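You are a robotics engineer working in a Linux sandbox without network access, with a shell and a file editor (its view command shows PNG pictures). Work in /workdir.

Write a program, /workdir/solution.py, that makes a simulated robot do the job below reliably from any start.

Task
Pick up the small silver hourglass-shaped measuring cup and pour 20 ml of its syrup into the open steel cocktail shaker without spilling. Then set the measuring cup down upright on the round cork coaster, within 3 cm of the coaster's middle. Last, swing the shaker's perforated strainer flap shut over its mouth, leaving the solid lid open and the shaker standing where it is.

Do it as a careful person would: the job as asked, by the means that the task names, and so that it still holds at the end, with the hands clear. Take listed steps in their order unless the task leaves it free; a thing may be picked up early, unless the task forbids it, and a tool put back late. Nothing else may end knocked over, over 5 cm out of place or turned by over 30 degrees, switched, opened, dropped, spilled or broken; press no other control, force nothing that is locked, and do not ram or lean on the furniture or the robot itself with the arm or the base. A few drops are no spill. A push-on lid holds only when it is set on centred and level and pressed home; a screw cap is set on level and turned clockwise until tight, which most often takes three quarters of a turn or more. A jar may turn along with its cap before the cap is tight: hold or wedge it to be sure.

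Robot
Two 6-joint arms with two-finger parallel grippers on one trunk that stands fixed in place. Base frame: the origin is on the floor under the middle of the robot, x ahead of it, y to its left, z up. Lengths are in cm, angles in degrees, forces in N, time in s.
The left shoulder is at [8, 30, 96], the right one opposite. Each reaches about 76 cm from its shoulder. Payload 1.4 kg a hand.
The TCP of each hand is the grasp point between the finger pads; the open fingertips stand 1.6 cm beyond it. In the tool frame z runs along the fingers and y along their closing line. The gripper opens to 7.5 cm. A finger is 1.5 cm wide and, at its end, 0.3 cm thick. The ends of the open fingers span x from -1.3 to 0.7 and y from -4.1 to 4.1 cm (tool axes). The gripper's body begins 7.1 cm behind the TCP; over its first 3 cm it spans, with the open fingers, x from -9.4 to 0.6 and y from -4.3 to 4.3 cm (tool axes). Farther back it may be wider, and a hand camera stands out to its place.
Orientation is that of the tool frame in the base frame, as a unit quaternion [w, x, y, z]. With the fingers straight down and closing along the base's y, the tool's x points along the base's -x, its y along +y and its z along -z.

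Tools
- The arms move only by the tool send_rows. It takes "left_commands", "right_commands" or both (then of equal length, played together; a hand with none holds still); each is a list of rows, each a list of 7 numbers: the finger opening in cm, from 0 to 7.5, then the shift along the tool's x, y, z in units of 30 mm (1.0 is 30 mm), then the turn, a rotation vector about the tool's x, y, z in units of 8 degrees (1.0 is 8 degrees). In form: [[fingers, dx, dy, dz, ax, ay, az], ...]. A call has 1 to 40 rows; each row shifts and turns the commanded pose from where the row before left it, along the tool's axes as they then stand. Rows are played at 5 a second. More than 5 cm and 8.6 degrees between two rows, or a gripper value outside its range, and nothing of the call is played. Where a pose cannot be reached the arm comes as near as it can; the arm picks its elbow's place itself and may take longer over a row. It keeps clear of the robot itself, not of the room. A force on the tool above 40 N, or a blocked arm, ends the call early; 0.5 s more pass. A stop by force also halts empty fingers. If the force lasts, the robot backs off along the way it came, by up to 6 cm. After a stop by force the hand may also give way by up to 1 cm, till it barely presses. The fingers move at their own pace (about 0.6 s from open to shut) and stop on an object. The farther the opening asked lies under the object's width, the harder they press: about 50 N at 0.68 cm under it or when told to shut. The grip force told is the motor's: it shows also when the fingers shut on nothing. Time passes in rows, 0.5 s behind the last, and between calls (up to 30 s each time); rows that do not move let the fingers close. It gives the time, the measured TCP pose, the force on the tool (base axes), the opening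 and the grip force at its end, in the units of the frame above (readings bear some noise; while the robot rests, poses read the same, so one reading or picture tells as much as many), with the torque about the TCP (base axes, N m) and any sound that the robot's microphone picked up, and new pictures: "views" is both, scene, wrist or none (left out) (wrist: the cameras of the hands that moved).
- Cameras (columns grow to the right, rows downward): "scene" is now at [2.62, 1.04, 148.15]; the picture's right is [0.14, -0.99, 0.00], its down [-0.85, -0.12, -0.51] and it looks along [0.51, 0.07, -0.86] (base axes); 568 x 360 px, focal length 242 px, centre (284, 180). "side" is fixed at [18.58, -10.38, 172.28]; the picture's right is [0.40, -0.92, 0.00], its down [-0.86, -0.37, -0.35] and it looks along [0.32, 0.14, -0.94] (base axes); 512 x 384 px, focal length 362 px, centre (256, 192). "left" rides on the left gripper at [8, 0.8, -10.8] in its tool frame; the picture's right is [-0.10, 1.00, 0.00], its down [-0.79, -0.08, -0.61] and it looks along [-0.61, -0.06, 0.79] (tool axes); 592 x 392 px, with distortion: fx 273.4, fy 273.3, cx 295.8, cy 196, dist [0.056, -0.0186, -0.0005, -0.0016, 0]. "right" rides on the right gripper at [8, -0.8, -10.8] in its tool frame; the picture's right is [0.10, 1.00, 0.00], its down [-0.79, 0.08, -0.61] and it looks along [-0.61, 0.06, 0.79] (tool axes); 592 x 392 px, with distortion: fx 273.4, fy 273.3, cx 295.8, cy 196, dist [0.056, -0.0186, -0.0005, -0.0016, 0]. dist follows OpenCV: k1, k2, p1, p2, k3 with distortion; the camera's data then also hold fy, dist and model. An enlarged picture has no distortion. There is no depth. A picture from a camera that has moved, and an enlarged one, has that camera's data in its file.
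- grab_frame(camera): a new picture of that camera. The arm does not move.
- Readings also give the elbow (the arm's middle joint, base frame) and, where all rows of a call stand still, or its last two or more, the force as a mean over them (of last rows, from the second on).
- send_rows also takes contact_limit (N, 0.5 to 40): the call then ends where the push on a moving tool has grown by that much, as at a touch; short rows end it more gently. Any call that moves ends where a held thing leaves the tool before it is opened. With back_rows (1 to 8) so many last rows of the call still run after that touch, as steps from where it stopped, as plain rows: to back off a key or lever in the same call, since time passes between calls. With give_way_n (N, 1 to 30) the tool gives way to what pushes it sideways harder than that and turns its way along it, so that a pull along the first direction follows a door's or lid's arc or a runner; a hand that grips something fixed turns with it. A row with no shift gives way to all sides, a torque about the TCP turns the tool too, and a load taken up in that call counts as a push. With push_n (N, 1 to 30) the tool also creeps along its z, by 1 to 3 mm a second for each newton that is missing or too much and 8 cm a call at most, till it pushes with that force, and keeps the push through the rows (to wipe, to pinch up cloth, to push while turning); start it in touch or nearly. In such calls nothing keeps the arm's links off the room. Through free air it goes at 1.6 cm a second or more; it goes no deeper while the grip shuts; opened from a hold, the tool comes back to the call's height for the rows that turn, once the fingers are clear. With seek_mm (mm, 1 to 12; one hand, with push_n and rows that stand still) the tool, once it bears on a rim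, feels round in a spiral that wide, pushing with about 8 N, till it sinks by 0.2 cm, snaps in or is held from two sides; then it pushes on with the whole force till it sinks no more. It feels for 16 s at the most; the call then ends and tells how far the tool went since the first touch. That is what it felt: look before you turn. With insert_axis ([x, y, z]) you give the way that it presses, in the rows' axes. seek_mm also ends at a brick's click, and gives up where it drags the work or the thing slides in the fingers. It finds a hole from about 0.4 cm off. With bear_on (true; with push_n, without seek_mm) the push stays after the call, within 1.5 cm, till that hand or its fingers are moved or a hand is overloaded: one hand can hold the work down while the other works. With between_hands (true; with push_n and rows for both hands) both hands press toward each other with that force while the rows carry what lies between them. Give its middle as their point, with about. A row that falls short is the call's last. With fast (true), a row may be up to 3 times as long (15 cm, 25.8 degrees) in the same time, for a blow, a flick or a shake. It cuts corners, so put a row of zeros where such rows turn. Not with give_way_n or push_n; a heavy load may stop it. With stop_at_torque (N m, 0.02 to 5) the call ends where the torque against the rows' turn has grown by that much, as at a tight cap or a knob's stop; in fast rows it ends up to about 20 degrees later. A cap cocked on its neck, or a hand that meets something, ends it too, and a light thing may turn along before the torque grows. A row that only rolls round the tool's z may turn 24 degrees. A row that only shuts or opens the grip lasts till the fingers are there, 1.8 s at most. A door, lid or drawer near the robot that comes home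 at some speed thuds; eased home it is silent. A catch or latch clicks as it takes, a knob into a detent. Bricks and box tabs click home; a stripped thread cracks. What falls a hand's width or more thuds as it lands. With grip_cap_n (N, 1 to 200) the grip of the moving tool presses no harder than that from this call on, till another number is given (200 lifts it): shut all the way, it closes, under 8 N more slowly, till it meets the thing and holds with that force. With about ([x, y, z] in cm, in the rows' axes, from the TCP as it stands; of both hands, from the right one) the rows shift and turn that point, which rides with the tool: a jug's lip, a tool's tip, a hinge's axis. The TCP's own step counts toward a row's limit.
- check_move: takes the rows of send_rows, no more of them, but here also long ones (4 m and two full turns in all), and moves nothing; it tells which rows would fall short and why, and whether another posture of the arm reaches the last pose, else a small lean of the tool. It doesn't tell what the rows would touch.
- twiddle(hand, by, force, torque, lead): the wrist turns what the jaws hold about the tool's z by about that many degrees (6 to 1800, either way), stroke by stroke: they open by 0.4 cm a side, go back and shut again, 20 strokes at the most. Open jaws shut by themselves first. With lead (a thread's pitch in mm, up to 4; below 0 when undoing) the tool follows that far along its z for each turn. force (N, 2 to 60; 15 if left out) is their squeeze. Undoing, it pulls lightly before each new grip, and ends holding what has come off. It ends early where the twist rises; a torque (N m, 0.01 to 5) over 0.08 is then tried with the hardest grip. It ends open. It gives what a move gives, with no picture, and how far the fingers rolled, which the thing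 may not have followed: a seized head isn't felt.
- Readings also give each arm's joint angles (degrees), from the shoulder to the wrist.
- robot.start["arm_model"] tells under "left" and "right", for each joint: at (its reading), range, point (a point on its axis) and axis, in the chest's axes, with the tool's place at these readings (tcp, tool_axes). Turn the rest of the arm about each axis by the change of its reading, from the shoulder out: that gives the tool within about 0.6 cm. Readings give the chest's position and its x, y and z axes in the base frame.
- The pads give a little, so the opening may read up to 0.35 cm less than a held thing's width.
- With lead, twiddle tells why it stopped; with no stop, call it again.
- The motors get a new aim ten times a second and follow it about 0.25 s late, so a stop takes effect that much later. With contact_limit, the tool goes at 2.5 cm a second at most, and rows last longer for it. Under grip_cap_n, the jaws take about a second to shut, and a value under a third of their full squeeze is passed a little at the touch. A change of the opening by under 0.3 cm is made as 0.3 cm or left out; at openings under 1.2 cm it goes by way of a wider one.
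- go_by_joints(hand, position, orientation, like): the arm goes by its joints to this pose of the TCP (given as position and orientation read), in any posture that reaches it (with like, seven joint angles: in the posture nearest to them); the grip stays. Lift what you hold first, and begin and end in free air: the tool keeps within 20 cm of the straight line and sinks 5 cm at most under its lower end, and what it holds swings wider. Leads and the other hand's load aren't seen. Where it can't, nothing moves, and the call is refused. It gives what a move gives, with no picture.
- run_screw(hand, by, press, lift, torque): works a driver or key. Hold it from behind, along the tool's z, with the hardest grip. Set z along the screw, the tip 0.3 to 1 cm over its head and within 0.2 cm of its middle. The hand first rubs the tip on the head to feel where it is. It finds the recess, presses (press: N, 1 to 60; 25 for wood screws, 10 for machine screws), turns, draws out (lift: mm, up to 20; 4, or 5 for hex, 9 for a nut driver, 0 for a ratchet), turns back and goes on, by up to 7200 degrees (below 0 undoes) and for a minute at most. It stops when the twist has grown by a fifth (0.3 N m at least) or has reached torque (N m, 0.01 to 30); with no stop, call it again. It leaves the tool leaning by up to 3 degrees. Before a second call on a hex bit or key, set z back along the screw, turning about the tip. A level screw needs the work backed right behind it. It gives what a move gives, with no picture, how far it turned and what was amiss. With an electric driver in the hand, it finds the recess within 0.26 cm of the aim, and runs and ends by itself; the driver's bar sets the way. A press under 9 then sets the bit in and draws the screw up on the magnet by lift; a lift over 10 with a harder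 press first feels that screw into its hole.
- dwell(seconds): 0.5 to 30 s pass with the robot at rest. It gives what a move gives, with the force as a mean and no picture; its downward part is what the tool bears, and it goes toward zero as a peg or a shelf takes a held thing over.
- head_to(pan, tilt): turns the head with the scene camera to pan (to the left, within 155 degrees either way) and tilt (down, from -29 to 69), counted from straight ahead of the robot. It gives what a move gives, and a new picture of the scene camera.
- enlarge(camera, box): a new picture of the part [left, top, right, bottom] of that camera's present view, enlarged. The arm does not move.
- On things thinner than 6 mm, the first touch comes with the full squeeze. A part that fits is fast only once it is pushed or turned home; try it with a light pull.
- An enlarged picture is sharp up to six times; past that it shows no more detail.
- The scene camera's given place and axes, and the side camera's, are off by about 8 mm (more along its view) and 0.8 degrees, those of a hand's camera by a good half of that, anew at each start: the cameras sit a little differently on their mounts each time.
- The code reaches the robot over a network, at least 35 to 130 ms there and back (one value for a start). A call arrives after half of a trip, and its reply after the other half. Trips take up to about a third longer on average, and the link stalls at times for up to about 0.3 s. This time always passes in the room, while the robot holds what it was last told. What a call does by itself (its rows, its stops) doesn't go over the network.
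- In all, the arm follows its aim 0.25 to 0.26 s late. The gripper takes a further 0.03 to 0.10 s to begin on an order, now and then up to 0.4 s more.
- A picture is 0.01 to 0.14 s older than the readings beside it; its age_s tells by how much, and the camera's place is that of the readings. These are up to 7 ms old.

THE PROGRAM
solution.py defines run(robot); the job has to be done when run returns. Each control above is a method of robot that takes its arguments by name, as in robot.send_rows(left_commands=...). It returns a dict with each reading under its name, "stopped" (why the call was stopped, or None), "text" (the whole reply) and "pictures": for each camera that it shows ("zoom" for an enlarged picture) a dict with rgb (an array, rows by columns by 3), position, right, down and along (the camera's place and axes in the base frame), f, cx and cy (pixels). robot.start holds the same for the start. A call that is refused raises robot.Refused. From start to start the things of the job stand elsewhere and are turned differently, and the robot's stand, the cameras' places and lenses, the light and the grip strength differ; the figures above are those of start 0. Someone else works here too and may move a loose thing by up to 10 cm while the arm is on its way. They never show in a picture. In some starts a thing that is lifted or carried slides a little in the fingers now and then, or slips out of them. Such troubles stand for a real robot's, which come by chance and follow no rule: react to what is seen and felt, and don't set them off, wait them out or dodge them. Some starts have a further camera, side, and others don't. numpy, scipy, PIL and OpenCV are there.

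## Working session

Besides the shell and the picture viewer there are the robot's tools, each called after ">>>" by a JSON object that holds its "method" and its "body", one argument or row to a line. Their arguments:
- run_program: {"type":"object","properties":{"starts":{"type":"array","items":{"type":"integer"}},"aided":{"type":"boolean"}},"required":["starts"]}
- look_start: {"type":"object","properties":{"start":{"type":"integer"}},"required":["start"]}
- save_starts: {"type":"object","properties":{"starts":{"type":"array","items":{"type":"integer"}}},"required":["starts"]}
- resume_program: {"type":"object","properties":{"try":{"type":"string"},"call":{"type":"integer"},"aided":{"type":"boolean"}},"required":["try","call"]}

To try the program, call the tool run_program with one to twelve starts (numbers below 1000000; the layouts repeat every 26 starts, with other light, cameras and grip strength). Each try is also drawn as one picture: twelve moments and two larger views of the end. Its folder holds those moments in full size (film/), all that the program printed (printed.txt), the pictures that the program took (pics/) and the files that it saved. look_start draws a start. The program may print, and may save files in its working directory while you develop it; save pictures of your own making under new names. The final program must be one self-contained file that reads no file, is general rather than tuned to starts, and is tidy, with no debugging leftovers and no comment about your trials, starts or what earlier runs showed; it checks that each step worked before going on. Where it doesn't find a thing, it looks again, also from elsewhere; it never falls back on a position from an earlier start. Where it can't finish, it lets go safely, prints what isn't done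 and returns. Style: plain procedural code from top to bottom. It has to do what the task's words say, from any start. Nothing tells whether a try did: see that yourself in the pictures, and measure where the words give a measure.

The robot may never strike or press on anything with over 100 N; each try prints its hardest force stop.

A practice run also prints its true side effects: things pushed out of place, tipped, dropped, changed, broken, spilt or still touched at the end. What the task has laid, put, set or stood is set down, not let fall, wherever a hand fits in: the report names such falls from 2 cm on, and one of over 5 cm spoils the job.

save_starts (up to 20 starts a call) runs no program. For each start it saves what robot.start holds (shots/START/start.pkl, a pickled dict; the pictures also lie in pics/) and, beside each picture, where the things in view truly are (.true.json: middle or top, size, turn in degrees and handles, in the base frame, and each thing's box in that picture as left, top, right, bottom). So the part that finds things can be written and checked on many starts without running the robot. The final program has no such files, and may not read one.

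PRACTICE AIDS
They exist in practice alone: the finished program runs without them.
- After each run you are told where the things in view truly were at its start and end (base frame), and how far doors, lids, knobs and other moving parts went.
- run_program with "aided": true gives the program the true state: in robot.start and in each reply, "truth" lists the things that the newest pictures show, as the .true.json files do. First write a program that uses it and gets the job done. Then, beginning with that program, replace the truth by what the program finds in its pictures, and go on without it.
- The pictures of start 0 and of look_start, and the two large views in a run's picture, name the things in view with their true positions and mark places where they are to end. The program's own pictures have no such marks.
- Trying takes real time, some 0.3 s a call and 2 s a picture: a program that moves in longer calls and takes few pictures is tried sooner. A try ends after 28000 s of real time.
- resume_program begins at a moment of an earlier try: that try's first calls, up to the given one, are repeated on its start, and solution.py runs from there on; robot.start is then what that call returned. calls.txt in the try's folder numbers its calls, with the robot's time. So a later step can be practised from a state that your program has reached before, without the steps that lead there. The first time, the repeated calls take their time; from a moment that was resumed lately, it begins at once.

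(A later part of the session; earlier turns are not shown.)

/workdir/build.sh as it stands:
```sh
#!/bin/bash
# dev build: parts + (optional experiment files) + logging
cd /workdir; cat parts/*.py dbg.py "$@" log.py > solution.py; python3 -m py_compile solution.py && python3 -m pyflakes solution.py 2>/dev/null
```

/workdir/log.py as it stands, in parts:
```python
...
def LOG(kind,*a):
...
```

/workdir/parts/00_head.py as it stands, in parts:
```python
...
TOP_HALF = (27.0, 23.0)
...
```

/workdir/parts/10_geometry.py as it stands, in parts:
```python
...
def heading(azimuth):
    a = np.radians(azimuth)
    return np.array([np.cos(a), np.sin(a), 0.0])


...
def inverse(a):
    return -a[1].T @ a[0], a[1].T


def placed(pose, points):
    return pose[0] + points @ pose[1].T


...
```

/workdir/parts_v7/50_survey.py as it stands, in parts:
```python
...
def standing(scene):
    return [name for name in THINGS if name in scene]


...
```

```bash
cd /workdir; cat parts/60_plan.py
```

```text
# ---------------------------------------------------------------- planning


def wanted_grip(way):
    """The tool's pose in the cup's frame."""
    return np.array(way[0]), tool_axes(0, way[1])


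def grip_of(cup):
    """The tool's pose in the cup's frame, from the cup's pose in the tool frame."""
    grip = inverse(cup)
    return compose((np.zeros(3), turn(-azimuth_of(grip[1][:, 2]) * UP)), grip)


def beside(foot, grip, yaw, back=0.0, up=0.0):
    """The tool's pose at a standing cup, drawn back and raised. To ease the wrist, it pitches down as it draws back."""
    return compose(foot, compose((np.zeros(3), turn(yaw * UP)), (grip[0] + [-back, 0, up], turn(back * LEFT) @ grip[1])))


def stand_ratings(hand, scene, place, grip):
    """The merit of taking or leaving the cup at a place, for each of the YAWS."""
    poses = [beside((place, np.eye(3)), grip, yaw, *offset) for yaw in YAWS for offset in ((0, 0), *STAND_OFF, (0, 7))]
    rating = merit(hand, poses, scene, hand_points(7.5), (1.2, 5.0), ("cup", "top")).reshape(len(YAWS), -1).min(1)
    return 0.9 * rating + 0.1 * np.convolve(np.maximum(rating, -1), np.ones(5) / 5, "same")


def plan_stand(hand, scene, place, grip):
    """The merit and the yaw of the best way to take or leave the cup at a place."""
    rating = stand_ratings(hand, scene, place, grip)
    return rating.max(), YAWS[rating.argmax()]


def top_spots(scene):
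    """Rows and columns of places on the worktop."""
    rows, columns = span(TOP_HALF[0] - 5, 3.5), span(TOP_HALF[1] - 5, 3.5)
    return placed(scene["top"], grid(rows, columns, [0.0])).reshape(len(rows), len(columns), 3)


def off_coaster(scene, spots):
    return np.linalg.norm(spots - scene["coaster"][0], axis=-1) > COASTER_RADIUS + 4


def in_the_open(scene, spots):
    """Which places on the worktop are away from the things and in the head's view."""
    to_head = unit(scene["view"]["position"] - spots)
    sightlines = np.array([spots + height * UP + distance * to_head for height, distance in grid([2, 8], np.arange(0, 30, 2))])
    shown = outside_things(sightlines, scene, ("top", "cup")).min(0) > 1.8
    return shown & (outside_things(spots + 3 * UP, scene, ("top", "cup")) > 5)


def nearest(spots, place):
    return np.unravel_index(np.linalg.norm(spots - place, axis=-1).argmin(), spots.shape[:-1])


def carry_costs(hand, scene, place):
    """The cost of carrying the cup by its rim to or from a place, for each of the top's spots, the LIFTS and the YAWS."""
    spots, grip = top_spots(scene), wanted_grip(RIM)
    turned = [beside(ORIGIN, grip, yaw, 0, lift) for lift in LIFTS for yaw in YAWS]
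    poses = [shifted(pose, spot) for spot in spots.reshape(-1, 3) for pose in turned]
    rating = merit(hand, poses, scene, hand_points(RIM[2], inverse(grip)), (1.5, 6.0), ("cup", "top"))
    toll = cost_of(rating).reshape(*spots.shape[:2], len(LIFTS), len(YAWS)) + 0.4 * np.arange(len(LIFTS))[:, None] ** 0.5
    total = np.full(toll.shape, np.inf)
    total[nearest(spots, place)][0] = 3 * cost_of(stand_ratings(hand, scene, place, grip))
    for _ in range(30):
        total = np.minimum(total, toll + grey_erosion(total, structure=-CARRY_EFFORT.reshape(3, 3, 3, 3), mode="nearest"))
    return total


def plan_carry(hand, scene, start, goal):
    """The cost and the stops, as (place, lift, yaw), of the best way to carry the cup by its rim, low over the top."""
    spots, total = top_spots(scene), carry_costs(hand, scene, goal)
    costs = total[nearest(spots, start)][0] + 3 * cost_of(stand_ratings(hand, scene, start, wanted_grip(RIM)))
    states = [(*nearest(spots, start), 0, costs.argmin())]
    while True:
        nearby = np.clip(states[-1] + CARRY_STEPS, 0, np.array(total.shape) - 1)
        onward = total[tuple(nearby.T)] + CARRY_EFFORT
        if onward.min() >= total[states[-1]]:
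            break
        states.append(tuple(nearby[onward.argmin()]))
    stops = [(spots[state[:2]], LIFTS[state[2]], YAWS[state[3]]) for state in states]
    return costs.min(), [(start, *stops[0][1:]), *stops[1:-1], (goal, *stops[-1][1:])]


def edge_spots(hand, scene, grip, place):
    """Costs, spots and yaws, the best first, for a hand to take or leave the cup by its waist, on its way from or to a place."""
    spots = top_spots(scene)
    carrying, options = {other: carry_costs(other, scene, place)[:, :, 0] for other in SIDE}, []
    for index in map(tuple, np.argwhere(off_coaster(scene, spots) & in_the_open(scene, spots))):
        rating, yaw = plan_stand(hand, scene, spots[index], grip)
        if rating > -0.1:
            onward = [carrying[other][index] + 3 * cost_of(stand_ratings(other, scene, spots[index], wanted_grip(RIM))) for other in SIDE]
            options.append((12 * cost_of(rating) + np.min(onward), spots[index], yaw))
    return sorted(options, key=lambda option: option[0])


def best_spot(options):
    if not options:
        raise Trouble("there is no room for the cup near the worktop's edge")
    LOG("edge", *min(options, key=lambda option: option[0]))
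    return min(options, key=lambda option: option[0])[1:]


def pouring(shaker, grip, yaw, side, short, tilt, height):
    """The tool's pose with the cup tipped toward one side of the hand, over the shaker's mouth or short of its middle.

    The syrup clings to the cup's wall, most of all at first, and so falls a little behind the lip.
    """
    way = yaw + side
    R = turn(tilt * heading(way + 90)) @ turn(yaw * UP)
    ahead, short = np.interp(tilt, [40, 60], [0.7, 0.2]), short + np.interp(tilt, POUR_TILTS[:3], [2.0, 0.5, 0.0])
    lip = height * UP + ahead * heading(way) - short * heading(yaw)
    foot = lip - R @ (CUP_R[-1] * heading(side) + CUP_HEIGHT * UP)
    return compose((shaker[0], leaning_to(shaker[1][:, 2])), compose((foot, R), grip))


def stream_merit(grip, side, tilt=0.0):
    """Below 0 if the syrup would run onto a finger from this tilt on, up to 1 if it falls well clear."""
    lip, down = CUP_R[-1] * heading(side) + CUP_HEIGHT * UP, -UP @ turn(max(tilt, 26) * heading(side + 90))
    x, y, z = placed(inverse(grip), lip + np.arange(0, 10, 0.25)[:, None] * down).T
    thick, back = finger_shape(z)
    return min(outside_both(0.8 * (back - x), np.abs(y) - (WAIST[2] + 0.3 + thick) / 2).min() / 0.65, 1)


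def plan_pour(hand, scene, grip):
    """The merit of the best way to pour, low and to the side, as (yaw, side, short, heights at POUR_TILTS)."""
    facing = azimuth_of(scene["shaker"][0] - shoulder_of(hand))
    options = grid(facing + span(60, 10), [-90, -80, -70, -60, -50, 50, 60, 70, 80, 90], [0, 1.0])
    heights = np.arange(5.0, 18.1, 1.0)
    poses = [pouring(scene["shaker"], grip, *option, tilt, 0) for tilt in POUR_TILTS for option in options]
    poses = [shifted(pose, height * UP) for height in heights for pose in poses]
    rating = merit(hand, poses, scene, hand_points(WAIST[2], inverse(grip)), (1.0, 3.0), ("cup",))
    rating = np.minimum(rating.reshape(len(heights), len(POUR_TILTS), -1), [stream_merit(grip, side) for side in options[:, 1]])
    rating[:, 1:] = np.minimum(rating[:, 1:], np.pad(rating, ((0, 1), (0, 0), (0, 0)), "edge")[1:, :-1])
    cost = cost_of(rating) + 0.02 * heights[:, None, None] * np.sign(POUR_TILTS - 1)[:, None]
    for t in range(len(POUR_TILTS) - 2, -1, -1):
        cost[:, t] += minimum_filter(cost[:, t + 1], (3, 1), mode="nearest")
    total = cost[:, 0] + 0.006 * np.abs(np.abs(options[:, 1]) - 90) + 0.25 * options[:, 2]
    h, k = np.unravel_index(total.argmin(), total.shape)
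    steps = [h]
    for t in range(1, len(POUR_TILTS)):
        steps.append(min(np.clip(steps[-1] + np.array([0, -1, 1]), 0, len(heights) - 1), key=lambda h: cost[h, t, k]))
    return min(rating[h, t, k] for t, h in enumerate(steps)), (*options[k], heights[steps])


def plan_view(arm, scene, target, pitches, near):
    """A pose close to another, or pitched down from it, from which the hand's camera sees the target points well."""
    view = masked(moved_camera(arm["view"], arm["seat"]), ORIGIN, in_the_way(arm))
    rays = ray_of(view, grid([0.22, 0.5, 0.78], [0.17, 0.3, 0.45]) * size_of(view))
    spots = np.vstack([view["position"] + distance * rays for distance in (17, 21, 26, 32)])
    across = heading(azimuth_of(near[1][:, 2]) + 90)
    axes = [turn(yaw * UP) @ turn(pitch * across) @ near[1] for yaw in span(60, 15) for pitch in pitches]
    poses = [(target.mean(0) - R @ spot, R) for R in axes for spot in spots]
    seen = np.array([placed(inverse(pose), target) for pose in poses])
    shown = in_view(view, seen, 25).mean(1)
    away = [np.linalg.norm(p - near[0]) + np.linalg.norm(turn_between(R, near[1])) / 4 for p, R in poses]
    rating = merit(arm["hand"], poses, scene, hand_points(arm["width"], arm["cup"]), (2.0, 6.0))
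    k = (np.minimum(rating, 0.5 + 0.3 * rating) + 2 * np.minimum(rating, 0) + 1.5 * shown - 0.012 * np.array(away)).argmax()
    if rating[k] < 0:
        raise Trouble("the hand finds no place to look from")
    return poses[k]


def plan_clearing(hand, scene, pose):
    """A pose in free air, from which the shut fingers come straight to a pose near the shaker."""
    back = -pose[1][:, 2]
    ways = unit(grid([0, 0.5, 1], [0, 1], [-1, 0, 1])[3:] @ np.array([UP, back, unit(np.cross(UP, back))]))
    poses = [shifted(pose, way * distance) for way in ways for distance in (1.5, 3, 4.5, 6)]
    cost = cost_of(merit(hand, poses, scene, hand_points(0), (0.3, 3.5)))
    return poses[4 * cost.reshape(-1, 4).sum(1).argmin() + 3]


def best_route(arm, scene, routes):
    """The merit, the waypoints and the poses of the best of some ways from where the hand is. Tight ends are excused."""
    start = arm["pose"]
    paths = [sum((between(a, b, 2.0, 9.0) for a, b in zip([start] + route, route)), []) for route in routes]
    rating = merit(arm["hand"], [start] + sum(paths, []), scene, hand_points(arm["width"], arm["cup"]), (1.2, 5.5))
    parts = np.split(rating[1:], np.cumsum([len(path) for path in paths])[:-1])
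    for part in parts:
        steps = np.arange(len(part))
        excuse = np.maximum(np.interp(steps, [2, 7], [-rating[0], 0]), np.interp(steps[::-1], [2, 7], [-part[-1], 0]))
        part[:] = np.maximum(part, np.minimum(part + excuse, 0))
    k = np.argmax([3 * part.min() - 0.1 * (1 - part).sum() - 0.02 * len(part) for part in parts])
    return parts[k].min(), routes[k], paths[k]


def plan_route(arm, scene, goal):
    """The best way to a goal: straight, over the things or past the robot's chest. A poor one is bent till it is better."""
    start, hand, chance = arm["pose"], arm["hand"], np.random.default_rng(len(scene["mishaps"]))

    def aside(pose, height, back):
        return shifted(pose, max(height - pose[0][2], 0) * UP - back * heading(azimuth_of(pose[0] - shoulder_of(hand))))

    def bent(pose):
        twist = chance.normal(0, 8, 3) * (UP if arm["cup"] is not None else 1)
        return pose[0] + chance.normal(0, 3, 3), turn(twist) @ pose[1]

    routes = [[aside(start, height, first), aside(goal, height, second), goal]
              for height, first, second in grid([0, 88, 94, 100, 106], [0, 7, 14], [0, 7, 14])]
    halfway = start[1] @ turn(turn_between(start[1], goal[1]) / 2)
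    for hub in grid([34, 42], SIDE[hand] * np.array([-10, 2, 14, 26]), [96, 103, 110]):
        routes.append([aside(start, start[0][2] + 4, 0), (hub, halfway), aside(goal, goal[0][2] + 4, 0), goal])
    rating, route, path = best_route(arm, scene, routes)
    for _ in range(5):
        if rating < 0:
            routes = [[bent(pose) if chance.random() < 0.6 else pose for pose in route[:-1]] + [goal] for _ in range(50)]
            rating, route, path = best_route(arm, scene, [route] + routes)
    return rating, route, path


def pushing(shaker, R, spots, opening):
    """For shut fingers with axes R: the TCP places at which they touch the strainer from outside, at spots on it."""
    hinge, up, normal, axis = flap_frame(0, opening)
    origin, F = compose(shaker, (hinge, np.stack([up, axis, normal], 1)))
    tip = np.array([0.2, 0, 1.5])
    fingers = (finger_points(0, 0.4)[np.abs(finger_points(0, 0.4)[:, 2]) < 3.4] - tip) @ R.transpose(0, 2, 1) @ F
    u, s, w = np.moveaxis(fingers[:, None] + spots[:, None], -1, 0)
    on_tab = (np.abs(u - 8.2) < 1.3) & (np.abs(s) < 0.9)
    lift = np.where(on_tab, 0.25 - w, np.where(np.hypot(u - HINGE_RADIUS, s) < 3.2, -w, -9)).max(-1)
    return (origin + (spots + lift[..., None] * UP) @ F.T - (R @ tip)[:, None]).reshape(-1, 3), F[:, 2]


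def push_costs(hand, scene, R, opening):
    """For each of the axes at each of the PUSH_SPOTS: the places and costs of touching the strainer, and of standing off it."""
    axes, now = np.repeat(R, len(PUSH_SPOTS), 0), dict(scene, opening=opening)
    touching, normal = pushing(scene["shaker"], R, PUSH_SPOTS * [1, 1, 0], opening)
    hooking = axes[:, :, 2] @ normal
    slant = np.minimum((0.9 - hooking) / 0.7, (opening / 40 - 0.1 - hooking) / 0.5)
    places = touching, touching + 1.7 * unit(normal - np.maximum(hooking, 0)[:, None] * axes[:, :, 2])
    usable, costs = slant > -0.1, []
    for p in places:
        poses, rating = list(zip(p[usable], axes[usable])), np.full(len(p), -3.0)
        if poses:
            rating[usable] = np.minimum(merit(hand, poses, now, body_points(), (0.3, 2.8)),
                                        merit(hand, poses, now, finger_points(0), (0.3, 2.8), ("strainer", "tin")))
        usable = rating > -0.3
        costs.append(cost_of(np.minimum(rating, slant)) + np.tile(PUSH_SPOTS[:, 2], len(R)))
    return places, costs


def plan_push(hand, scene):
    """The cost and the poses of the best stroke toward shutting the strainer; the first and last stand off it.

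    The hand may turn a little from stop to stop. The stroke ends early where starting afresh is easier than going on.
    """
    facing = azimuth_of(scene["shaker"][0] - shoulder_of(hand))
    ranges = facing + span(60, 10), [7, 11, 16, 22, 29, 37, 46, 56, 67], span(75, 25)
    R = np.array([tool_axes(*angles) for angles in grid(*ranges)])
    shape = (*map(len, ranges), len(PUSH_SPOTS))
    stops = [push_costs(hand, scene, R, angle) for angle in np.linspace(scene["opening"], 0, int(scene["opening"] / 11) + 2)]
    touch, off = np.moveaxis(np.reshape([costs for _, costs in stops], (len(stops), 2, *shape)), 1, 0)
    changes = grid([-1, 0, 1], [-1, 0, 1], [-1, 0, 1], [0])
    effort = 0.05 * np.abs(changes).sum(1)
    going_on, ending = [np.full(shape, np.inf)], [touch[-1] + off[-1]]
    for k in range(len(stops) - 2, -1, -1):
        rest = np.minimum(going_on[0], ending[0])
        going_on.insert(0, touch[k] + grey_erosion(rest, structure=-effort.reshape(3, 3, 3, 1), mode="nearest"))
        ending.insert(0, touch[k] + off[k] + 1.0 + (off[k] + going_on[0]).min())
    total = off[0] + going_on[0]
    states = [np.unravel_index(total.argmin(), shape)]
    for k in range(1, len(stops)):
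        nearby = np.clip(states[-1] + changes, 0, np.array(shape) - 1)
        states.append(tuple(nearby[(np.minimum(going_on[k], ending[k])[tuple(nearby.T)] + effort).argmin()]))
        if ending[k][states[-1]] < going_on[k][states[-1]]:
            break
    picks = [np.ravel_multi_index(state, shape) for state in states]
    visits = [(0, 1)] + [(k, 0) for k in range(len(picks))] + [(len(picks) - 1, 1)]
    poses = [(stops[k][0][standing_off][picks[k]], R[picks[k] // len(PUSH_SPOTS)]) for k, standing_off in visits]
    global DBG; DBG=(np.array([-np.log(1e-9+stops[k][1][o][picks[k]]-PUSH_SPOTS[states[k][3],2])/5 for k,o in visits]),[''.join('%x'%x for x in s) for s in states])
    return total.min(), poses, scene["opening"] * (1 - (len(picks) - 1) / (len(stops) - 1))
```

```bash
cd /workdir; cat parts/70_job.py
```

```text
# ---------------------------------------------------------------- the steps of the job


def travel(robot, arm, scene, goal, least=-0.1):
    """Go to a pose by a clear way. If the arm is stopped, its way back is the last stretch that it came."""
    rating, route, path = plan_route(arm, scene, goal)
    LOG("route", rating, len(route), goal)
    if rating < least:
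        raise Trouble(f"the {arm['hand']} hand has no clear way")
    arm["lead"], arm["way_back"] = ORIGIN, []
    try:
        move(robot, arm, route, step=3.0 if arm["cup"] is None else 2.0)
    except Trouble:
        reached = np.argmin([np.linalg.norm(pose[0] - arm["pose"][0]) for pose in path])
        arm["way_back"] = path[:reached][::-1][:4]
        raise
    if arm["adrift"]:
        regain_aim(robot, arm)


def park(robot, arm, scene):
    goal = parked(arm["hand"])
    if np.linalg.norm(arm["pose"][0] - goal[0]) > 3:
        travel(robot, arm, scene, goal, -0.25)


def find_things(robot, arms, scene):
    """Find the things with the head's camera and, where that fails, from the parked hands. The glass may be lacking."""
    found = look_over(robot, scene, THINGS)
    missing = {name for name in THINGS if name not in (scene if name == "glass" else found)}
    for take in [partial(head_picture, robot, scene)] + [partial(hand_picture, robot, arm) for arm in arms.values()]:
        if missing:
            afresh = {key: value for key, value in scene.items() if key not in missing}
            missing -= set(survey(take, afresh, [name for name in THINGS if name in missing]))
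            scene.update(afresh)
    if missing - {"glass"}:
        raise Trouble(f"can't find the {' or the '.join(missing)}")


def undisturbed(robot, arm, scene, names):
    """Check that nobody has moved the things. Gives the names of those that the head's camera sees."""
    found = look_over(robot, dict(scene), names, arm)
    for name, distance in found.items():
        if distance > MOVED:
            raise Trouble(f"the {name} has been moved")
    return found


def confirm(robot, arm, scene, name):
    """On arriving before a thing: see that all stands as planned, and take its exact place from the hand."""
    seen_from_above = name in undisturbed(robot, arm, scene, standing(scene))
    if not (sight(robot, arm, scene, name, 4.0) or seen_from_above and sight(robot, arm, scene, name, 7.0)):
        raise Trouble(f"the hand's camera doesn't find the {name}")


def watch_shaker(robot, arm, scene):
    """Close to the shaker: see that it is still there, with whichever camera has it in view."""
    seen_from_above = undisturbed(robot, arm, scene, ["shaker"])
    if not (sight(robot, arm, scene, "shaker", 2.0) or seen_from_above) and should_show(arm, scene, "shaker"):
        raise Trouble("the shaker has gone from before the hand")


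def pick_up(robot, arm, scene, way, yaw):
    def at_cup(*offset):
        return beside(scene["cup"], wanted_grip(way), yaw, *offset)

    set_fingers(robot, arm, 7.5)
    travel(robot, arm, scene, at_cup(*STAND_OFF[-1]))
    confirm(robot, arm, scene, "cup")
    for k in 1, 0:
        arm["way_back"] = [at_cup(*offset) for offset in STAND_OFF[k:]]
        go_to(robot, arm, at_cup(*STAND_OFF[k]), within=0.35, angle=1.5)
        if not sight(robot, arm, scene, "cup", 1.5):
            raise Trouble("the cup has gone from before the fingers")
    go_to(robot, arm, at_cup(), 0.8, within=0.2, angle=1.2)
    set_fingers(robot, arm, 0.0, 8, grip_cap_n=GRIP_FORCE)
    if abs(arm["width"] - way[2]) > 0.65:
        set_fingers(robot, arm, 7.5)
        raise Trouble("the fingers haven't closed on the cup as they should")
    lifted, cup = at_cup(0, LIFTS[0]), scene.pop("cup")
    arm.update(cup=compose(inverse(arm["pose"]), cup), way=way, held_width=arm["width"], lean=cup[1][:, 2] @ turn(yaw * UP),
               most_lean=7, way_back=[])
    go_to(robot, arm, lifted, 0.8, within=0.4, angle=1.5)
    check_grip(robot, arm)


def upright(arm, place, yaw):
    """The pose of a cup that stands at a place, in the terms of this hand's readings."""
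    return place, leaning_to(turn(yaw * UP) @ arm["lean"])


def standing_grip(arm):
    """The grip on the cup. If it has swung in the fingers, it may lean a little to keep the hand's camera up."""
    grip = grip_of(arm["cup"])
    short = np.clip(arm["way"][1] - 3 - (angle_between(grip[1][:, 2], UP) - 90), 0, arm["most_lean"])
    return compose((np.zeros(3), turn(short * LEFT)), grip)


def holding_over(arm, place, yaw, lift):
    return beside(upright(arm, place, yaw), standing_grip(arm), yaw, 0, lift)


def set_down(robot, arm, scene, place, yaw):
    """Lower the cup, which is held over a place, till it stands; let go and draw back."""
    go_to(robot, arm, holding_over(arm, place, yaw, LIFTS[0] - 0.4), within=0.4)
    press_down(robot, arm, holding_over(arm, place, yaw, 0)[0][2])
    scene["cup"], grip = upright(arm, compose(arm["pose"], arm["cup"])[0], yaw), standing_grip(arm)
    arm.update(cup=None, way_back=[beside(scene["cup"], grip, yaw, *offset) for offset in STAND_OFF])
    set_fingers(robot, arm, 7.5)
    back_out(robot, arm)
    park(robot, arm, scene)


def back_out(robot, arm):
    way_back, arm["way_back"] = arm["way_back"], []
    if way_back:
        move(robot, arm, way_back, 1.2, 4.0)


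def shift_cup(robot, arms, scene, goal):
    """Move the standing cup to another place. Held by its rim, it goes low over the top, so that it can't fall far."""
    plans = {hand: plan_carry(hand, scene, scene["cup"][0], goal) for hand in SIDE}
    hand = min(plans, key=lambda hand: plans[hand][0])
    (cost, stops), arm, offset = plans[hand], arms[hand], scene["offset"]
    LOG("carry", hand, cost, len(stops), max(stop[1] for stop in stops), stops[0][2], stops[-1][2])
    if cost > 40:
        raise Trouble("there is no clear way for the cup")
    pick_up(robot, arm, scene, RIM, stops[0][2])
    for k, (place, lift, yaw) in enumerate(stops[1:], 2):
        place = place + scene["offset"] - offset
        go_to(robot, arm, holding_over(arm, place, yaw, lift), 1.0, within=0.6, angle=2.0)
        check_grip(robot, arm)
        if grip_of(arm["cup"])[0][2] > RIM[0][2] + 1.5 and k < len(stops):
            raise Trouble("the cup slides in the fingers")
        if k % 3 == (len(stops) - 2) % 3:
            undisturbed(robot, arm, scene, standing(scene))
    set_down(robot, arm, scene, place, yaw)
    find_things(robot, arms, scene)


def cup_content(robot, scene, most):
    """The syrup in the standing cup, in ml and no more than given, as the head's camera sees it; None if it doesn't show."""
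    volumes, cup = [], scene["cup"]
    for _ in range(3):
        pic = head_picture(robot, scene, round_about("cup", cup[0]))
        cup, quality = locate(pic, cup_outline, cup, 0.5, 0.5, [0.5, 0.5, 0.01])
        level, strength = syrup_level(pic, cup, np.interp(most, VOLUMES, LEVELS))
        LOG("level", level, strength, quality, pic, cup_outline, cup)
        if quality > 0.4 and strength > 0.2:
            volumes.append(np.interp(level, LEVELS, VOLUMES))
    return np.median(volumes) if volumes else None


def tipped(arm, scene, plan, tilt):
    return pouring(scene["shaker"], grip_of(arm["cup"]), *plan[:3], tilt, np.interp(tilt, POUR_TILTS, plan[3]))


def pour(robot, arm, scene, tilt):
    """Tip the cup over the shaker's mouth up to a tilt against the shaker's axis, as the first and fullest views give it."""
    plan = plan_pour(arm["hand"], scene, grip_of(arm["cup"]))[1]
    target = placed(scene["shaker"], shaker_outline(np.array([0, 0, 50.0]))[0][::6])
    travel(robot, arm, scene, plan_view(arm, scene, target, [0], tipped(arm, scene, plan, 0)))
    check_grip(robot, arm)
    confirm(robot, arm, scene, "shaker")
    rating, plan = plan_pour(arm["hand"], scene, grip_of(arm["cup"]))
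    LOG("pour", rating, np.hstack(plan))
    if rating < -0.15:
        raise Trouble("the shaker is out of reach")
    travel(robot, arm, scene, tipped(arm, scene, plan, 0))
    check_grip(robot, arm)
    if grip_of(arm["cup"])[0][0] < WAIST[0][0] - 1.6:
        raise Trouble("the cup slides toward the fingertips")
    now, uprights = 0, [scene["shaker"][1][:, 2]]
    for stop, angle in (POUR_TILTS[1], 4.0), (40, 1.5), (tilt - 8, 1.5), (tilt - 1.5, 1.2):
        arm["way_back"] = [tipped(arm, scene, plan, t) for t in np.linspace(now, 0, 6)]
        move(robot, arm, [tipped(arm, scene, plan, t) for t in np.linspace(now, stop, 5)[1:]], 0.8, angle)
        now = stop
        check_grip(robot, arm)
        LOG("stream", stream_merit(grip_of(arm["cup"]), plan[1], now))
        if stream_merit(grip_of(arm["cup"]), plan[1], now) < -0.1:
            raise Trouble("the cup has slid so that the syrup would run onto a finger")
        watch_shaker(robot, arm, scene)
        uprights.append(scene["shaker"][1][:, 2])
        scene["shaker"] = stood_along(scene["shaker"], np.mean(uprights[:3], 0))
        go_to(robot, arm, tipped(arm, scene, plan, now), within=0.5, angle=1.5)
        LOG("tilt", now, angle_between(compose(arm["pose"], arm["cup"])[1][:, 2], scene["shaker"][1][:, 2]))
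    go_to(robot, arm, tipped(arm, scene, plan, tilt), within=0.6, angle=0.7)
    play(robot, arm, [arm["aim"]] * 20)
    check_grip(robot, arm)
    LOG("tilt", tilt, angle_between(compose(arm["pose"], arm["cup"])[1][:, 2], scene["shaker"][1][:, 2]))
    arm["way_back"] = [tipped(arm, scene, plan, t) for t in np.linspace(tilt, 0, 8)[1:]]


def read_opening(robot, scene):
    """Measure the strainer's angle with the head's camera."""
    pic = head_picture(robot, scene, ball(scene["shaker"][0] + 2 * UP, 10))
    shaker, _ = locate(pic, outline_of(scene, "shaker"), scene["shaker"], 1.0, 1.0, [1, 1, 2])
    angle, score = strainer_angle(pic, shaker)
    LOG("opening", angle, score, pic, lambda eye: shaker_outline(eye, angle), shaker)
    if score < 0.15:
        raise Trouble("the strainer doesn't show")
    scene["opening"] = angle


def push_strainer(robot, arms, scene):
    """One stroke of the shut fingers that swings the strainer toward the mouth."""
    plans = {hand: plan_push(hand, scene) for hand in SIDE}
    hand = min(plans, key=lambda hand: plans[hand][0])
    arm = arms[hand]
    set_fingers(robot, arm, 0.0, 6)
    target = placed(scene["shaker"], shaker_outline(np.array([0, 0, 50.0]), scene["opening"])[0][::6])
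    travel(robot, arm, scene, plan_view(arm, scene, target, [0, 10, 20], plans[hand][1][0]))
    confirm(robot, arm, scene, "shaker")
    cost, poses, end = plan_push(hand, scene)
    LOG("push", hand, cost, end, *DBG)
    if cost > 25:
        raise Trouble("the strainer is out of reach")
    poses = [plan_clearing(hand, scene, poses[0]), *poses, plan_clearing(hand, dict(scene, opening=end), poses[-1])]
    stroke = [compose(inverse(scene["shaker"]), pose) for pose in poses]
    travel(robot, arm, scene, poses[0])
    trim(robot, arm, poses[0], 0.4)
    watch_shaker(robot, arm, scene)
    poses = [compose(scene["shaker"], pose) for pose in stroke]
    for k, opening in enumerate([scene["opening"], *np.linspace(scene["opening"], end, len(poses) - 4)], 1):
        arm["way_back"] = poses[:k][::-1]
        go_to(robot, arm, poses[k], 0.8, within=0.35, angle=2.0)
        scene["opening"] = opening
    if end == 0:
        press_down(robot, arm, poses[-3][0][2], 1.2)
    arm["way_back"] = []
    move(robot, arm, poses[-2:], step=0.8)
    park(robot, arm, scene)


def stand_at_edge(robot, arm, scene):
    """Leave the cup, which is held by its waist, near the worktop's edge; it leans no more than it must for that."""
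    def rating():
        return stand_ratings(arm["hand"], scene, place, standing_grip(arm))[YAWS == yaw]

    for most_lean in 7, 11, 15:
        arm["most_lean"] = most_lean
        options = [(cost + cost_of(plan_route(arm, scene, holding_over(arm, *spot, 7))[0]), *spot)
                   for cost, *spot in edge_spots(arm["hand"], scene, standing_grip(arm), scene["coaster"][0])[:8]]
        if any(option[0] < 10 for option in options):
            break
    place, yaw = best_spot(options)
    planned = rating()
    travel(robot, arm, scene, holding_over(arm, place, yaw, 7))
    check_grip(robot, arm)
    if rating() < min(planned, 0) - 0.1:
        raise Trouble("the cup has swung in the fingers")
    undisturbed(robot, arm, scene, standing(scene))
    set_down(robot, arm, scene, place, yaw)


def stand_nearby(robot, arm, scene):
    """Leave the cup, which is held by its rim, as near as may be, at a place from which it can be taken again."""
    def cost(place):
        carrying = between(holding_over(arm, here, yaw, lift), holding_over(arm, place, yaw, LIFTS[0]), 2.0, 9.0)
        taking = [beside((place, np.eye(3)), wanted_grip(RIM), yaw, *offset) for offset in ((0, 0), *STAND_OFF)]
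        rating = min(merit(arm["hand"], poses, scene, hand_points(7.5, cup), (1.2, 5.0), ("cup", "top")).min()
                     for poses, cup in ((carrying, arm["cup"]), (taking, None)))
        return 3 * cost_of(rating) + 0.25 * np.linalg.norm(place - here) + 2 * (not in_the_open(scene, place))

    yaw, foot = azimuth_of(arm["pose"][1][:, 2]), compose(arm["pose"], arm["cup"])[0]
    here = np.r_[foot[:2], scene["top"][0][2]]
    lift = max(LIFTS[0], foot[2] - here[2])
    spots = here + grid(span(12, 2), span(12, 2), [0.0])
    on_top = (np.abs(placed(inverse(scene["top"]), spots)[:, :2]) < np.subtract(TOP_HALF, 4)).all(1)
    place = min([*spots[on_top & off_coaster(scene, spots)], scene["coaster"][0]], key=cost)
    LOG("nearby", here, place, cost(place))
    if np.linalg.norm(place - here) > 1:
        go_to(robot, arm, holding_over(arm, here, yaw, lift), 0.8, within=0.6)
        move(robot, arm, [holding_over(arm, place, yaw, lift)], 1.0)
    set_down(robot, arm, scene, place, yaw)


def take_by_waist(robot, arms, scene):
    """Pick the cup up with a hand that can pour from it, after moving it near the worktop's edge if need be."""
    grip = wanted_grip(WAIST)
    hand = max(SIDE, key=lambda hand: min(plan_pour(hand, scene, grip)[0], 0.45) + 0.01 * SIDE[hand])
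    if plan_stand(hand, scene, scene["cup"][0], grip)[0] < 0.2:
        shift_cup(robot, arms, scene, best_spot(edge_spots(hand, scene, grip, scene["cup"][0]))[0])
    rating, yaw = plan_stand(hand, scene, scene["cup"][0], grip)
    LOG("waist", hand, rating, yaw)
    if rating < -0.1:
        raise Trouble("the cup's waist is out of reach")
    pick_up(robot, arms[hand], scene, WAIST, yaw)
    return arms[hand]


def pour_dose(robot, arms, scene, job):
    """Pour till the cup has lost the dose. Each further pour tips it farther, by what is still missing."""
    for _ in range(4):
        content = cup_content(robot, scene, job["keep"] + 7 if "aim" in job else VOLUMES[-1])
        LOG("content", content, job)
        if content is None and "aim" not in job:
            shift_cup(robot, arms, scene, best_spot(edge_spots("left", scene, wanted_grip(WAIST), scene["cup"][0]))[0])
            continue
        if "keep" in job and (content is None or content < job["keep"] + 0.9):
            return
        if "keep" not in job and content < DOSE - 2:
            raise Trouble("the cup holds too little syrup")
        arm = take_by_waist(robot, arms, scene)
        keep = job.setdefault("keep", max(content - DOSE, 0))
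        aim = job["aim"] - 0.8 * (content - keep) if "aim" in job else keep
        pour(robot, arm, scene, np.interp(aim, KEPT, KEPT_TILTS))
        job["aim"] = aim
        back_out(robot, arm)
        stand_at_edge(robot, arm, scene)
        find_things(robot, arms, scene)
    raise Trouble("the dose isn't reached")


def off_centre(scene):
    return np.linalg.norm((scene["cup"][0] - scene["coaster"][0])[:2])


def leave_cup(robot, arms, scene, job):
    for _ in range(3):
        if off_centre(scene) > job.get("leeway", 2.0):
            shift_cup(robot, arms, scene, scene["coaster"][0])
    if off_centre(scene) > job.setdefault("leeway", 2.6):
        raise Trouble("the cup stands off the coaster's middle")


def shut_strainer(robot, arms, scene, job):
    read_opening(robot, scene)
    for _ in range(3):
        if scene["opening"] > 3:
            push_strainer(robot, arms, scene)
            read_opening(robot, scene)
    if scene["opening"] > 3:
        raise Trouble("the strainer still stands open")


def check_cup(robot, arms, scene, job):
    look_over(robot, scene, ["coaster", "cup"])
    if off_centre(scene) > job["leeway"]:
        raise Trouble("the cup no longer stands in the coaster's middle")


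def recover(robot, arms, scene):
    """After a trouble: back out of any tight place, stand the cup on the worktop, clear the view and forget the hands' sightings."""
    for hand, arm in arms.items():
        scene["mishaps"].append((hand, arm["pose"]))
        if arm["cup"] is not None and robot.dwell(seconds=1.0)[hand + "_gripper_width"] < LOST_WIDTH:
            arm.update(cup=None, way_back=arm["way_back"] or [shifted(arm["pose"], 6 * UP)])
        back_out(robot, arm)
        if arm["cup"] is not None:
            look_over(robot, scene, standing(scene), arm)
            (stand_at_edge if arm["way"] == WAIST else stand_nearby)(robot, arm, scene)
        park(robot, arm, scene)
    shift_scene(scene, np.r_[-scene["offset"][:2], TOP_HEIGHT - scene["top"][0][2]])


def get_bearings(robot, arms):
    """Clear the view, find the worktop and the things on it, and set the arms' readings right by them."""
    for hand, arm in arms.items():
        move(robot, arm, [parked(hand)], step=3.0)
    scene = find_top(robot)
    look_over(robot, scene, THINGS)
    for arm in arms.values():
        calibrate(robot, arm, scene)
    return scene


def run(robot):
    """After a trouble the steps go on from the pouring or, once that is done, from the coaster."""
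    arms = {hand: new_arm(robot, hand) for hand in SIDE}
    steps = [(pour_dose, "pouring 20 ml"), (leave_cup, "setting the cup on the coaster"), (shut_strainer, "shutting the strainer"),
             (check_cup, "seeing that the cup is still on the coaster")]
    scene, job, step = None, {}, 0
    for attempts_left in range(23, -1, -1):
        try:
            if scene is None:
                scene = get_bearings(robot, arms)
            else:
                recover(robot, arms, scene)
            if attempts_left < 2:
                break
            find_things(robot, arms, scene)
            for step in range(min(step, 1), len(steps)):
                steps[step][0](robot, arms, scene, job)
            print("Done.")
            return
        except (Trouble, robot.Refused) as trouble:
            print(f"Trouble: {trouble}")
            LOG("TROUBLE", trouble)
    print("Not done or not confirmed:", ", ".join(text for _, text in steps[step:]))
```

```bash
cd /workdir; cat dbg.py log.py; ls runs | tail -15; cat runs/040_start84560/printed.txt; cat runs/040_start84560/log.txt | grep -v ' rows ' | cut -c1-200 | tail -60
```

```text
def truth(r,name):
    for t in r.get('truth',[]):
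        if t['name']==name: return t
def true_shaker(r):
    t=truth(r,'left cocktail shaker'); return np.array(t['centre'])*[1,1,0]-1.55*heading(t['yaw']+90)+87.8*UP,t['yaw']+40
def draw(pic,sets,scale=1,gamma=.7):
    im=cv2.resize((255*(pic['rgb'][:,:,::-1]/255.)**gamma).astype(np.uint8),None,fx=scale,fy=scale,interpolation=cv2.INTER_CUBIC)
    for P,c in sets:
        for u in (project(pic,P)+.5)*scale-.5:
            if abs(u).max()<1e4: cv2.circle(im,(int(u[0]*16),int(u[1]*16)),12,c,-1,cv2.LINE_AA,4)
    return im
def load(f):
    import json
    d={k:(np.array(v) if isinstance(v,list) else v) for k,v in json.load(open(f[:-4]+'.json')).items()}
    d['rgb']=cv2.imread(f)[:,:,::-1].copy(); return d
def show(pic,outline,pose,name,n=[0]):
    n[0]+=1; cv2.imwrite(f'fit{n[0]:02d}_{name}.png',draw(pic,[(outline_at(pic,outline,pose)[0],(0,255,0))]))

import time as _time
_LOG={'n':0,'t':0,'truth':{},'f':None}
def LOG(kind,*a):
    if _LOG['f'] is None: _LOG['f']=open('log.txt','w'); np.set_printoptions(precision=2,suppress=True,linewidth=200)
    a=list(a)
    if kind=='prior': _LOG['prior']=a; return
    if kind=='rows':
        hand,n,r,arm=a; _LOG['t']=r['time']; _LOG['reply']=r
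        extra=[l for l in r['text'].split('\n') if 'reach' in l or 'heard' in l]
        a=[hand[0],n,arm['pose'][0].round(1),'lag',(arm['pose'][0]-arm['aim'][0]).round(1),'lead',arm['lead'][0].round(1),'F',np.array(r[hand+'_contact_force']),'w',r[hand+'_gripper_width'],'ff',r[hand+'_finger_force'],'q',np.array(r[hand+'_joint angles']).round(),r['stopped'] or '',*extra]
    elif len(a)>=3 and isinstance(a[-3],dict) and 'rgb' in a[-3]:
        pic,outline,pose=a[-3:]; _LOG['n']+=1; a=a[:-3]+['lean',np.degrees(pose[1][:2,2]),'#%d'%_LOG['n']]
        im=draw(pic,[(outline_at(pic,outline,pose)[0],(0,255,0))])
        if 'mask' in pic: im[pic['mask']>0,2]=np.minimum(im[pic['mask']>0,2].astype(int)+50,255)
        cv2.imwrite(f"fit{_LOG['n']:02d}_{kind}.jpg",im)
        import pickle,gzip; pickle.dump(({k:v for k,v in pic.items() if isinstance(k,str) and k!='gradient'},pose,_LOG.get('prior'),dict(_LOG['truth']),_LOG.get('reply',{}).get('time')),gzip.open(f"{kind}{_LOG['n']:02d}.pkl.gz",'wb',1))
    f=lambda x: f'{x:.2f}' if isinstance(x,(float,np.floating)) else (f'{x[0]} z{x[1][:,2]}' if isinstance(x,tuple) and len(x)==2 and np.shape(x[1])==(3,3) else str(x))
    print(f"{_LOG['t']:.0f}",kind,*map(f,a),file=_LOG['f'],flush=True)
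_run=run
def run(robot):
    enlarge=robot.enlarge
    def spy(**k):
        r=enlarge(**k)
        for t in r.get('truth',[]): _LOG['truth'][t['name']]=t
        j=truth(r,'jigger')
        if j and k['camera']!='scene': LOG('   true cup',j['centre'],j['tilt'])
        return r
    try: robot.enlarge=spy
    except Exception as e: print('no spy',e)
    t=_time.time(); _run(robot); print('real',round(_time.time()-t),'s')
039_start41
039_start47
039_start49
040_start205907
040_start232126
040_start251003
040_start381910
040_start498668
040_start681105
040_start719387
040_start84560
040_start89679
040_start926502
040_start953713
040_start978013
Done.
real 1046 s
128 route 0.85 3 [30. 35. 96.] z[ 0.44 -0.37 -0.82]
131 survey shaker [70.83  5.83 87.66] 0.67
131 survey cup [46.5  15.17 71.86] 0.77
131 survey coaster [ 55.86 -13.2   72.46] 0.95
131 survey glass [64.51 30.07 71.86] 0.66
131 level 4.76 1.19 0.76 lean [0.26 0.47] #23
131 level 4.77 1.24 0.76 lean [0.32 0.48] #24
131 level 4.77 1.23 0.77 lean [0.38 0.46] #25
131 content 3.32 {'keep': np.float64(4.505267321447192), 'aim': np.float64(4.505267321447192)}
131 carry right 1.54 9 2.20 40 40
131 route 1.00 3 [39.91  9.64 80.96] z[ 0.53  0.45 -0.72]
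139 survey shaker [70.82  5.83 87.66] 0.67
139 survey cup [40.91 17.21 71.86] 0.11
139 survey cup [38.   14.01 71.86] 0.11
139 survey coaster [ 51.49 -25.59  72.46] 0.23
139 survey coaster [46.67 -6.84 72.46] 0.19
139 survey glass [64.72 30.15 71.86] 0.78
139 sight cup [0.43 0.45 0.19] 0.68 lean [-1.71  1.87] #26
148 sight cup [-0.17 -0.09 -0.31] 0.64 lean [-1.86  1.74] #27
150 sight cup [ 0.03 -0.37 -0.18] 0.62 lean [-1.1   3.06] #28
163 grip [ 3.75 -0.02  1.98] z[-0.82 -0.01 -0.57] 0.68 lean [0.52 4.05] #29
166 grip [3.77 0.01 1.9 ] z[-0.82 -0.   -0.57] 0.67 lean [-0.53  3.2 ] #30
170 grip [3.78 0.01 1.92] z[-0.82 -0.   -0.57] 0.74 lean [-1.35  3.29] #31
174 grip [3.76 0.05 1.93] z[-0.82 -0.   -0.57] 0.77 lean [-1.46  3.21] #32
174 survey shaker [71.04  5.85 87.36] 0.50
174 survey coaster [58.22 -8.19 72.16] 0.20
174 survey coaster [ 59.68 -19.48  72.16] 0.24
174 survey glass [64.8  30.06 71.56] 0.70
179 grip [3.9  0.01 1.78] z[-0.84 -0.   -0.55] 0.71 lean [-0.05  4.5 ] #33
182 grip [3.88 0.   1.77] z[-0.84 -0.01 -0.55] 0.66 lean [-0.1   3.52] #34
185 grip [3.74 0.02 1.97] z[-0.82 -0.01 -0.58] 0.72 lean [-1.95  2.18] #35
185 survey shaker [71.12  5.82 87.36] 0.66
185 survey coaster [ 56.87 -23.58  72.16] 0.21
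185 survey coaster [ 47.13 -13.59  72.16] 0.17
185 survey glass [64.81 30.06 71.56] 0.67
189 grip [3.77 0.06 1.96] z[-0.82 -0.01 -0.58] 0.70 lean [-1.23  2.4 ] #36
193 grip [3.71 0.06 1.98] z[-0.81 -0.01 -0.58] 0.69 lean [-1.19  2.55] #37
205 pressed [ 1.88  1.64  1.23  0.93  0.66  0.31  0.04 -0.35 -0.41 -0.45 -0.48]
211 route 1.00 3 [ 30. -35.  96.] z[ 0.44  0.37 -0.82]
216 survey shaker [71.12  5.82 87.36] 0.68
216 survey cup [ 56.35 -11.28  72.16] 0.62
216 survey coaster [ 56.16 -13.21  72.16] 0.86
216 survey glass [64.8  30.05 71.56] 0.67
216 opening 102.00 0.52 lean [0.41 0.19] #38
225 route 1.00 3 [57.27 24.47 82.13] z[ 0.91 -0.17 -0.37]
228 survey shaker [71.12  5.81 87.36] 0.68
228 survey cup [ 56.26 -11.29  72.16] 0.62
228 survey coaster [ 56.16 -13.21  72.16] 0.88
228 survey glass [52.45 27.27 71.56] 0.14
228 survey glass [51.96 26.98 71.56] 0.13
228 sight shaker [-0.87 -0.48  0.03] 0.57 lean [-0.08 -0.59] #39
228 push left 2.61 0.00 [0.49 0.55 0.57 0.43 0.4  0.39 0.43 0.54 0.66 0.65 0.63 0.55 0.55] ['6324', '6324', '5324', '6434', '7444', '8354', '9364', '9364', '9364', '9364', '9364']
228 route 0.61 3 [69.86 13.98 97.16] z[ 0.87 -0.33 -0.37]
238 survey shaker [70.25  5.34 87.4 ] 0.65
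238 sight shaker [-0.67  0.55  0.22] 0.32 lean [-0.09 -1.17] #40
282 pressed [ 0.22 -0.09 -0.31 -0.32 -0.34]
287 route 0.43 4 [30. 35. 96.] z[ 0.44 -0.37 -0.82]
292 opening 1.00 0.40 lean [-0.47 -0.14] #41
292 survey coaster [ 54.63 -13.14  72.42] 0.86
292 survey cup [ 54.75 -11.24  72.42] 0.63
```

```bash
cd /workdir; cat > x9.py <<'EOF'

# dev hook: the program's belief about one thing is put 5-10 cm off just before a step is planned
_HOOK={'done':set(),'rng':None}
def _displace(robot,scene,name,tag):
    if tag in _HOOK['done'] or name not in scene: return False
    if _HOOK['rng'] is None: _HOOK['rng']=np.random.default_rng(int(robot.start['pictures']['scene']['rgb'].sum()))
    rng=_HOOK['rng']; _HOOK['done'].add(tag)
    for _ in range(200):
        by=heading(rng.uniform(0,360))*rng.uniform(4,10); p=scene[name][0]+by
        uv=placed(inverse(scene['top']),p)[:2]
        if (np.abs(uv)<np.subtract(TOP_HALF,7)).all() and all(np.linalg.norm((p-scene[o][0])[:2])>(13 if 'shaker' in (o,name) else 10) for o in standing(scene) if o!=name):
            if name=='shaker' and np.linalg.norm(p[:2])>76: continue
            scene[name]=(p,scene[name][1]); LOG('HOOK',tag,name,by); print('hook',tag,name,by.round(1)); return True
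_tbw,_lc,_ps=take_by_waist,leave_cup,push_strainer
def take_by_waist(robot,arms,scene):
    _displace(robot,scene,'cup','a') or _displace(robot,scene,'shaker','b')
    return _tbw(robot,arms,scene)
def leave_cup(robot,arms,scene,job):
    _displace(robot,scene,'coaster','c')
    return _lc(robot,arms,scene,job)
def push_strainer(robot,arms,scene):
    _displace(robot,scene,'shaker','d')
    return _ps(robot,arms,scene)
EOF
./build.sh x9.py
```

```text
(no output)
```

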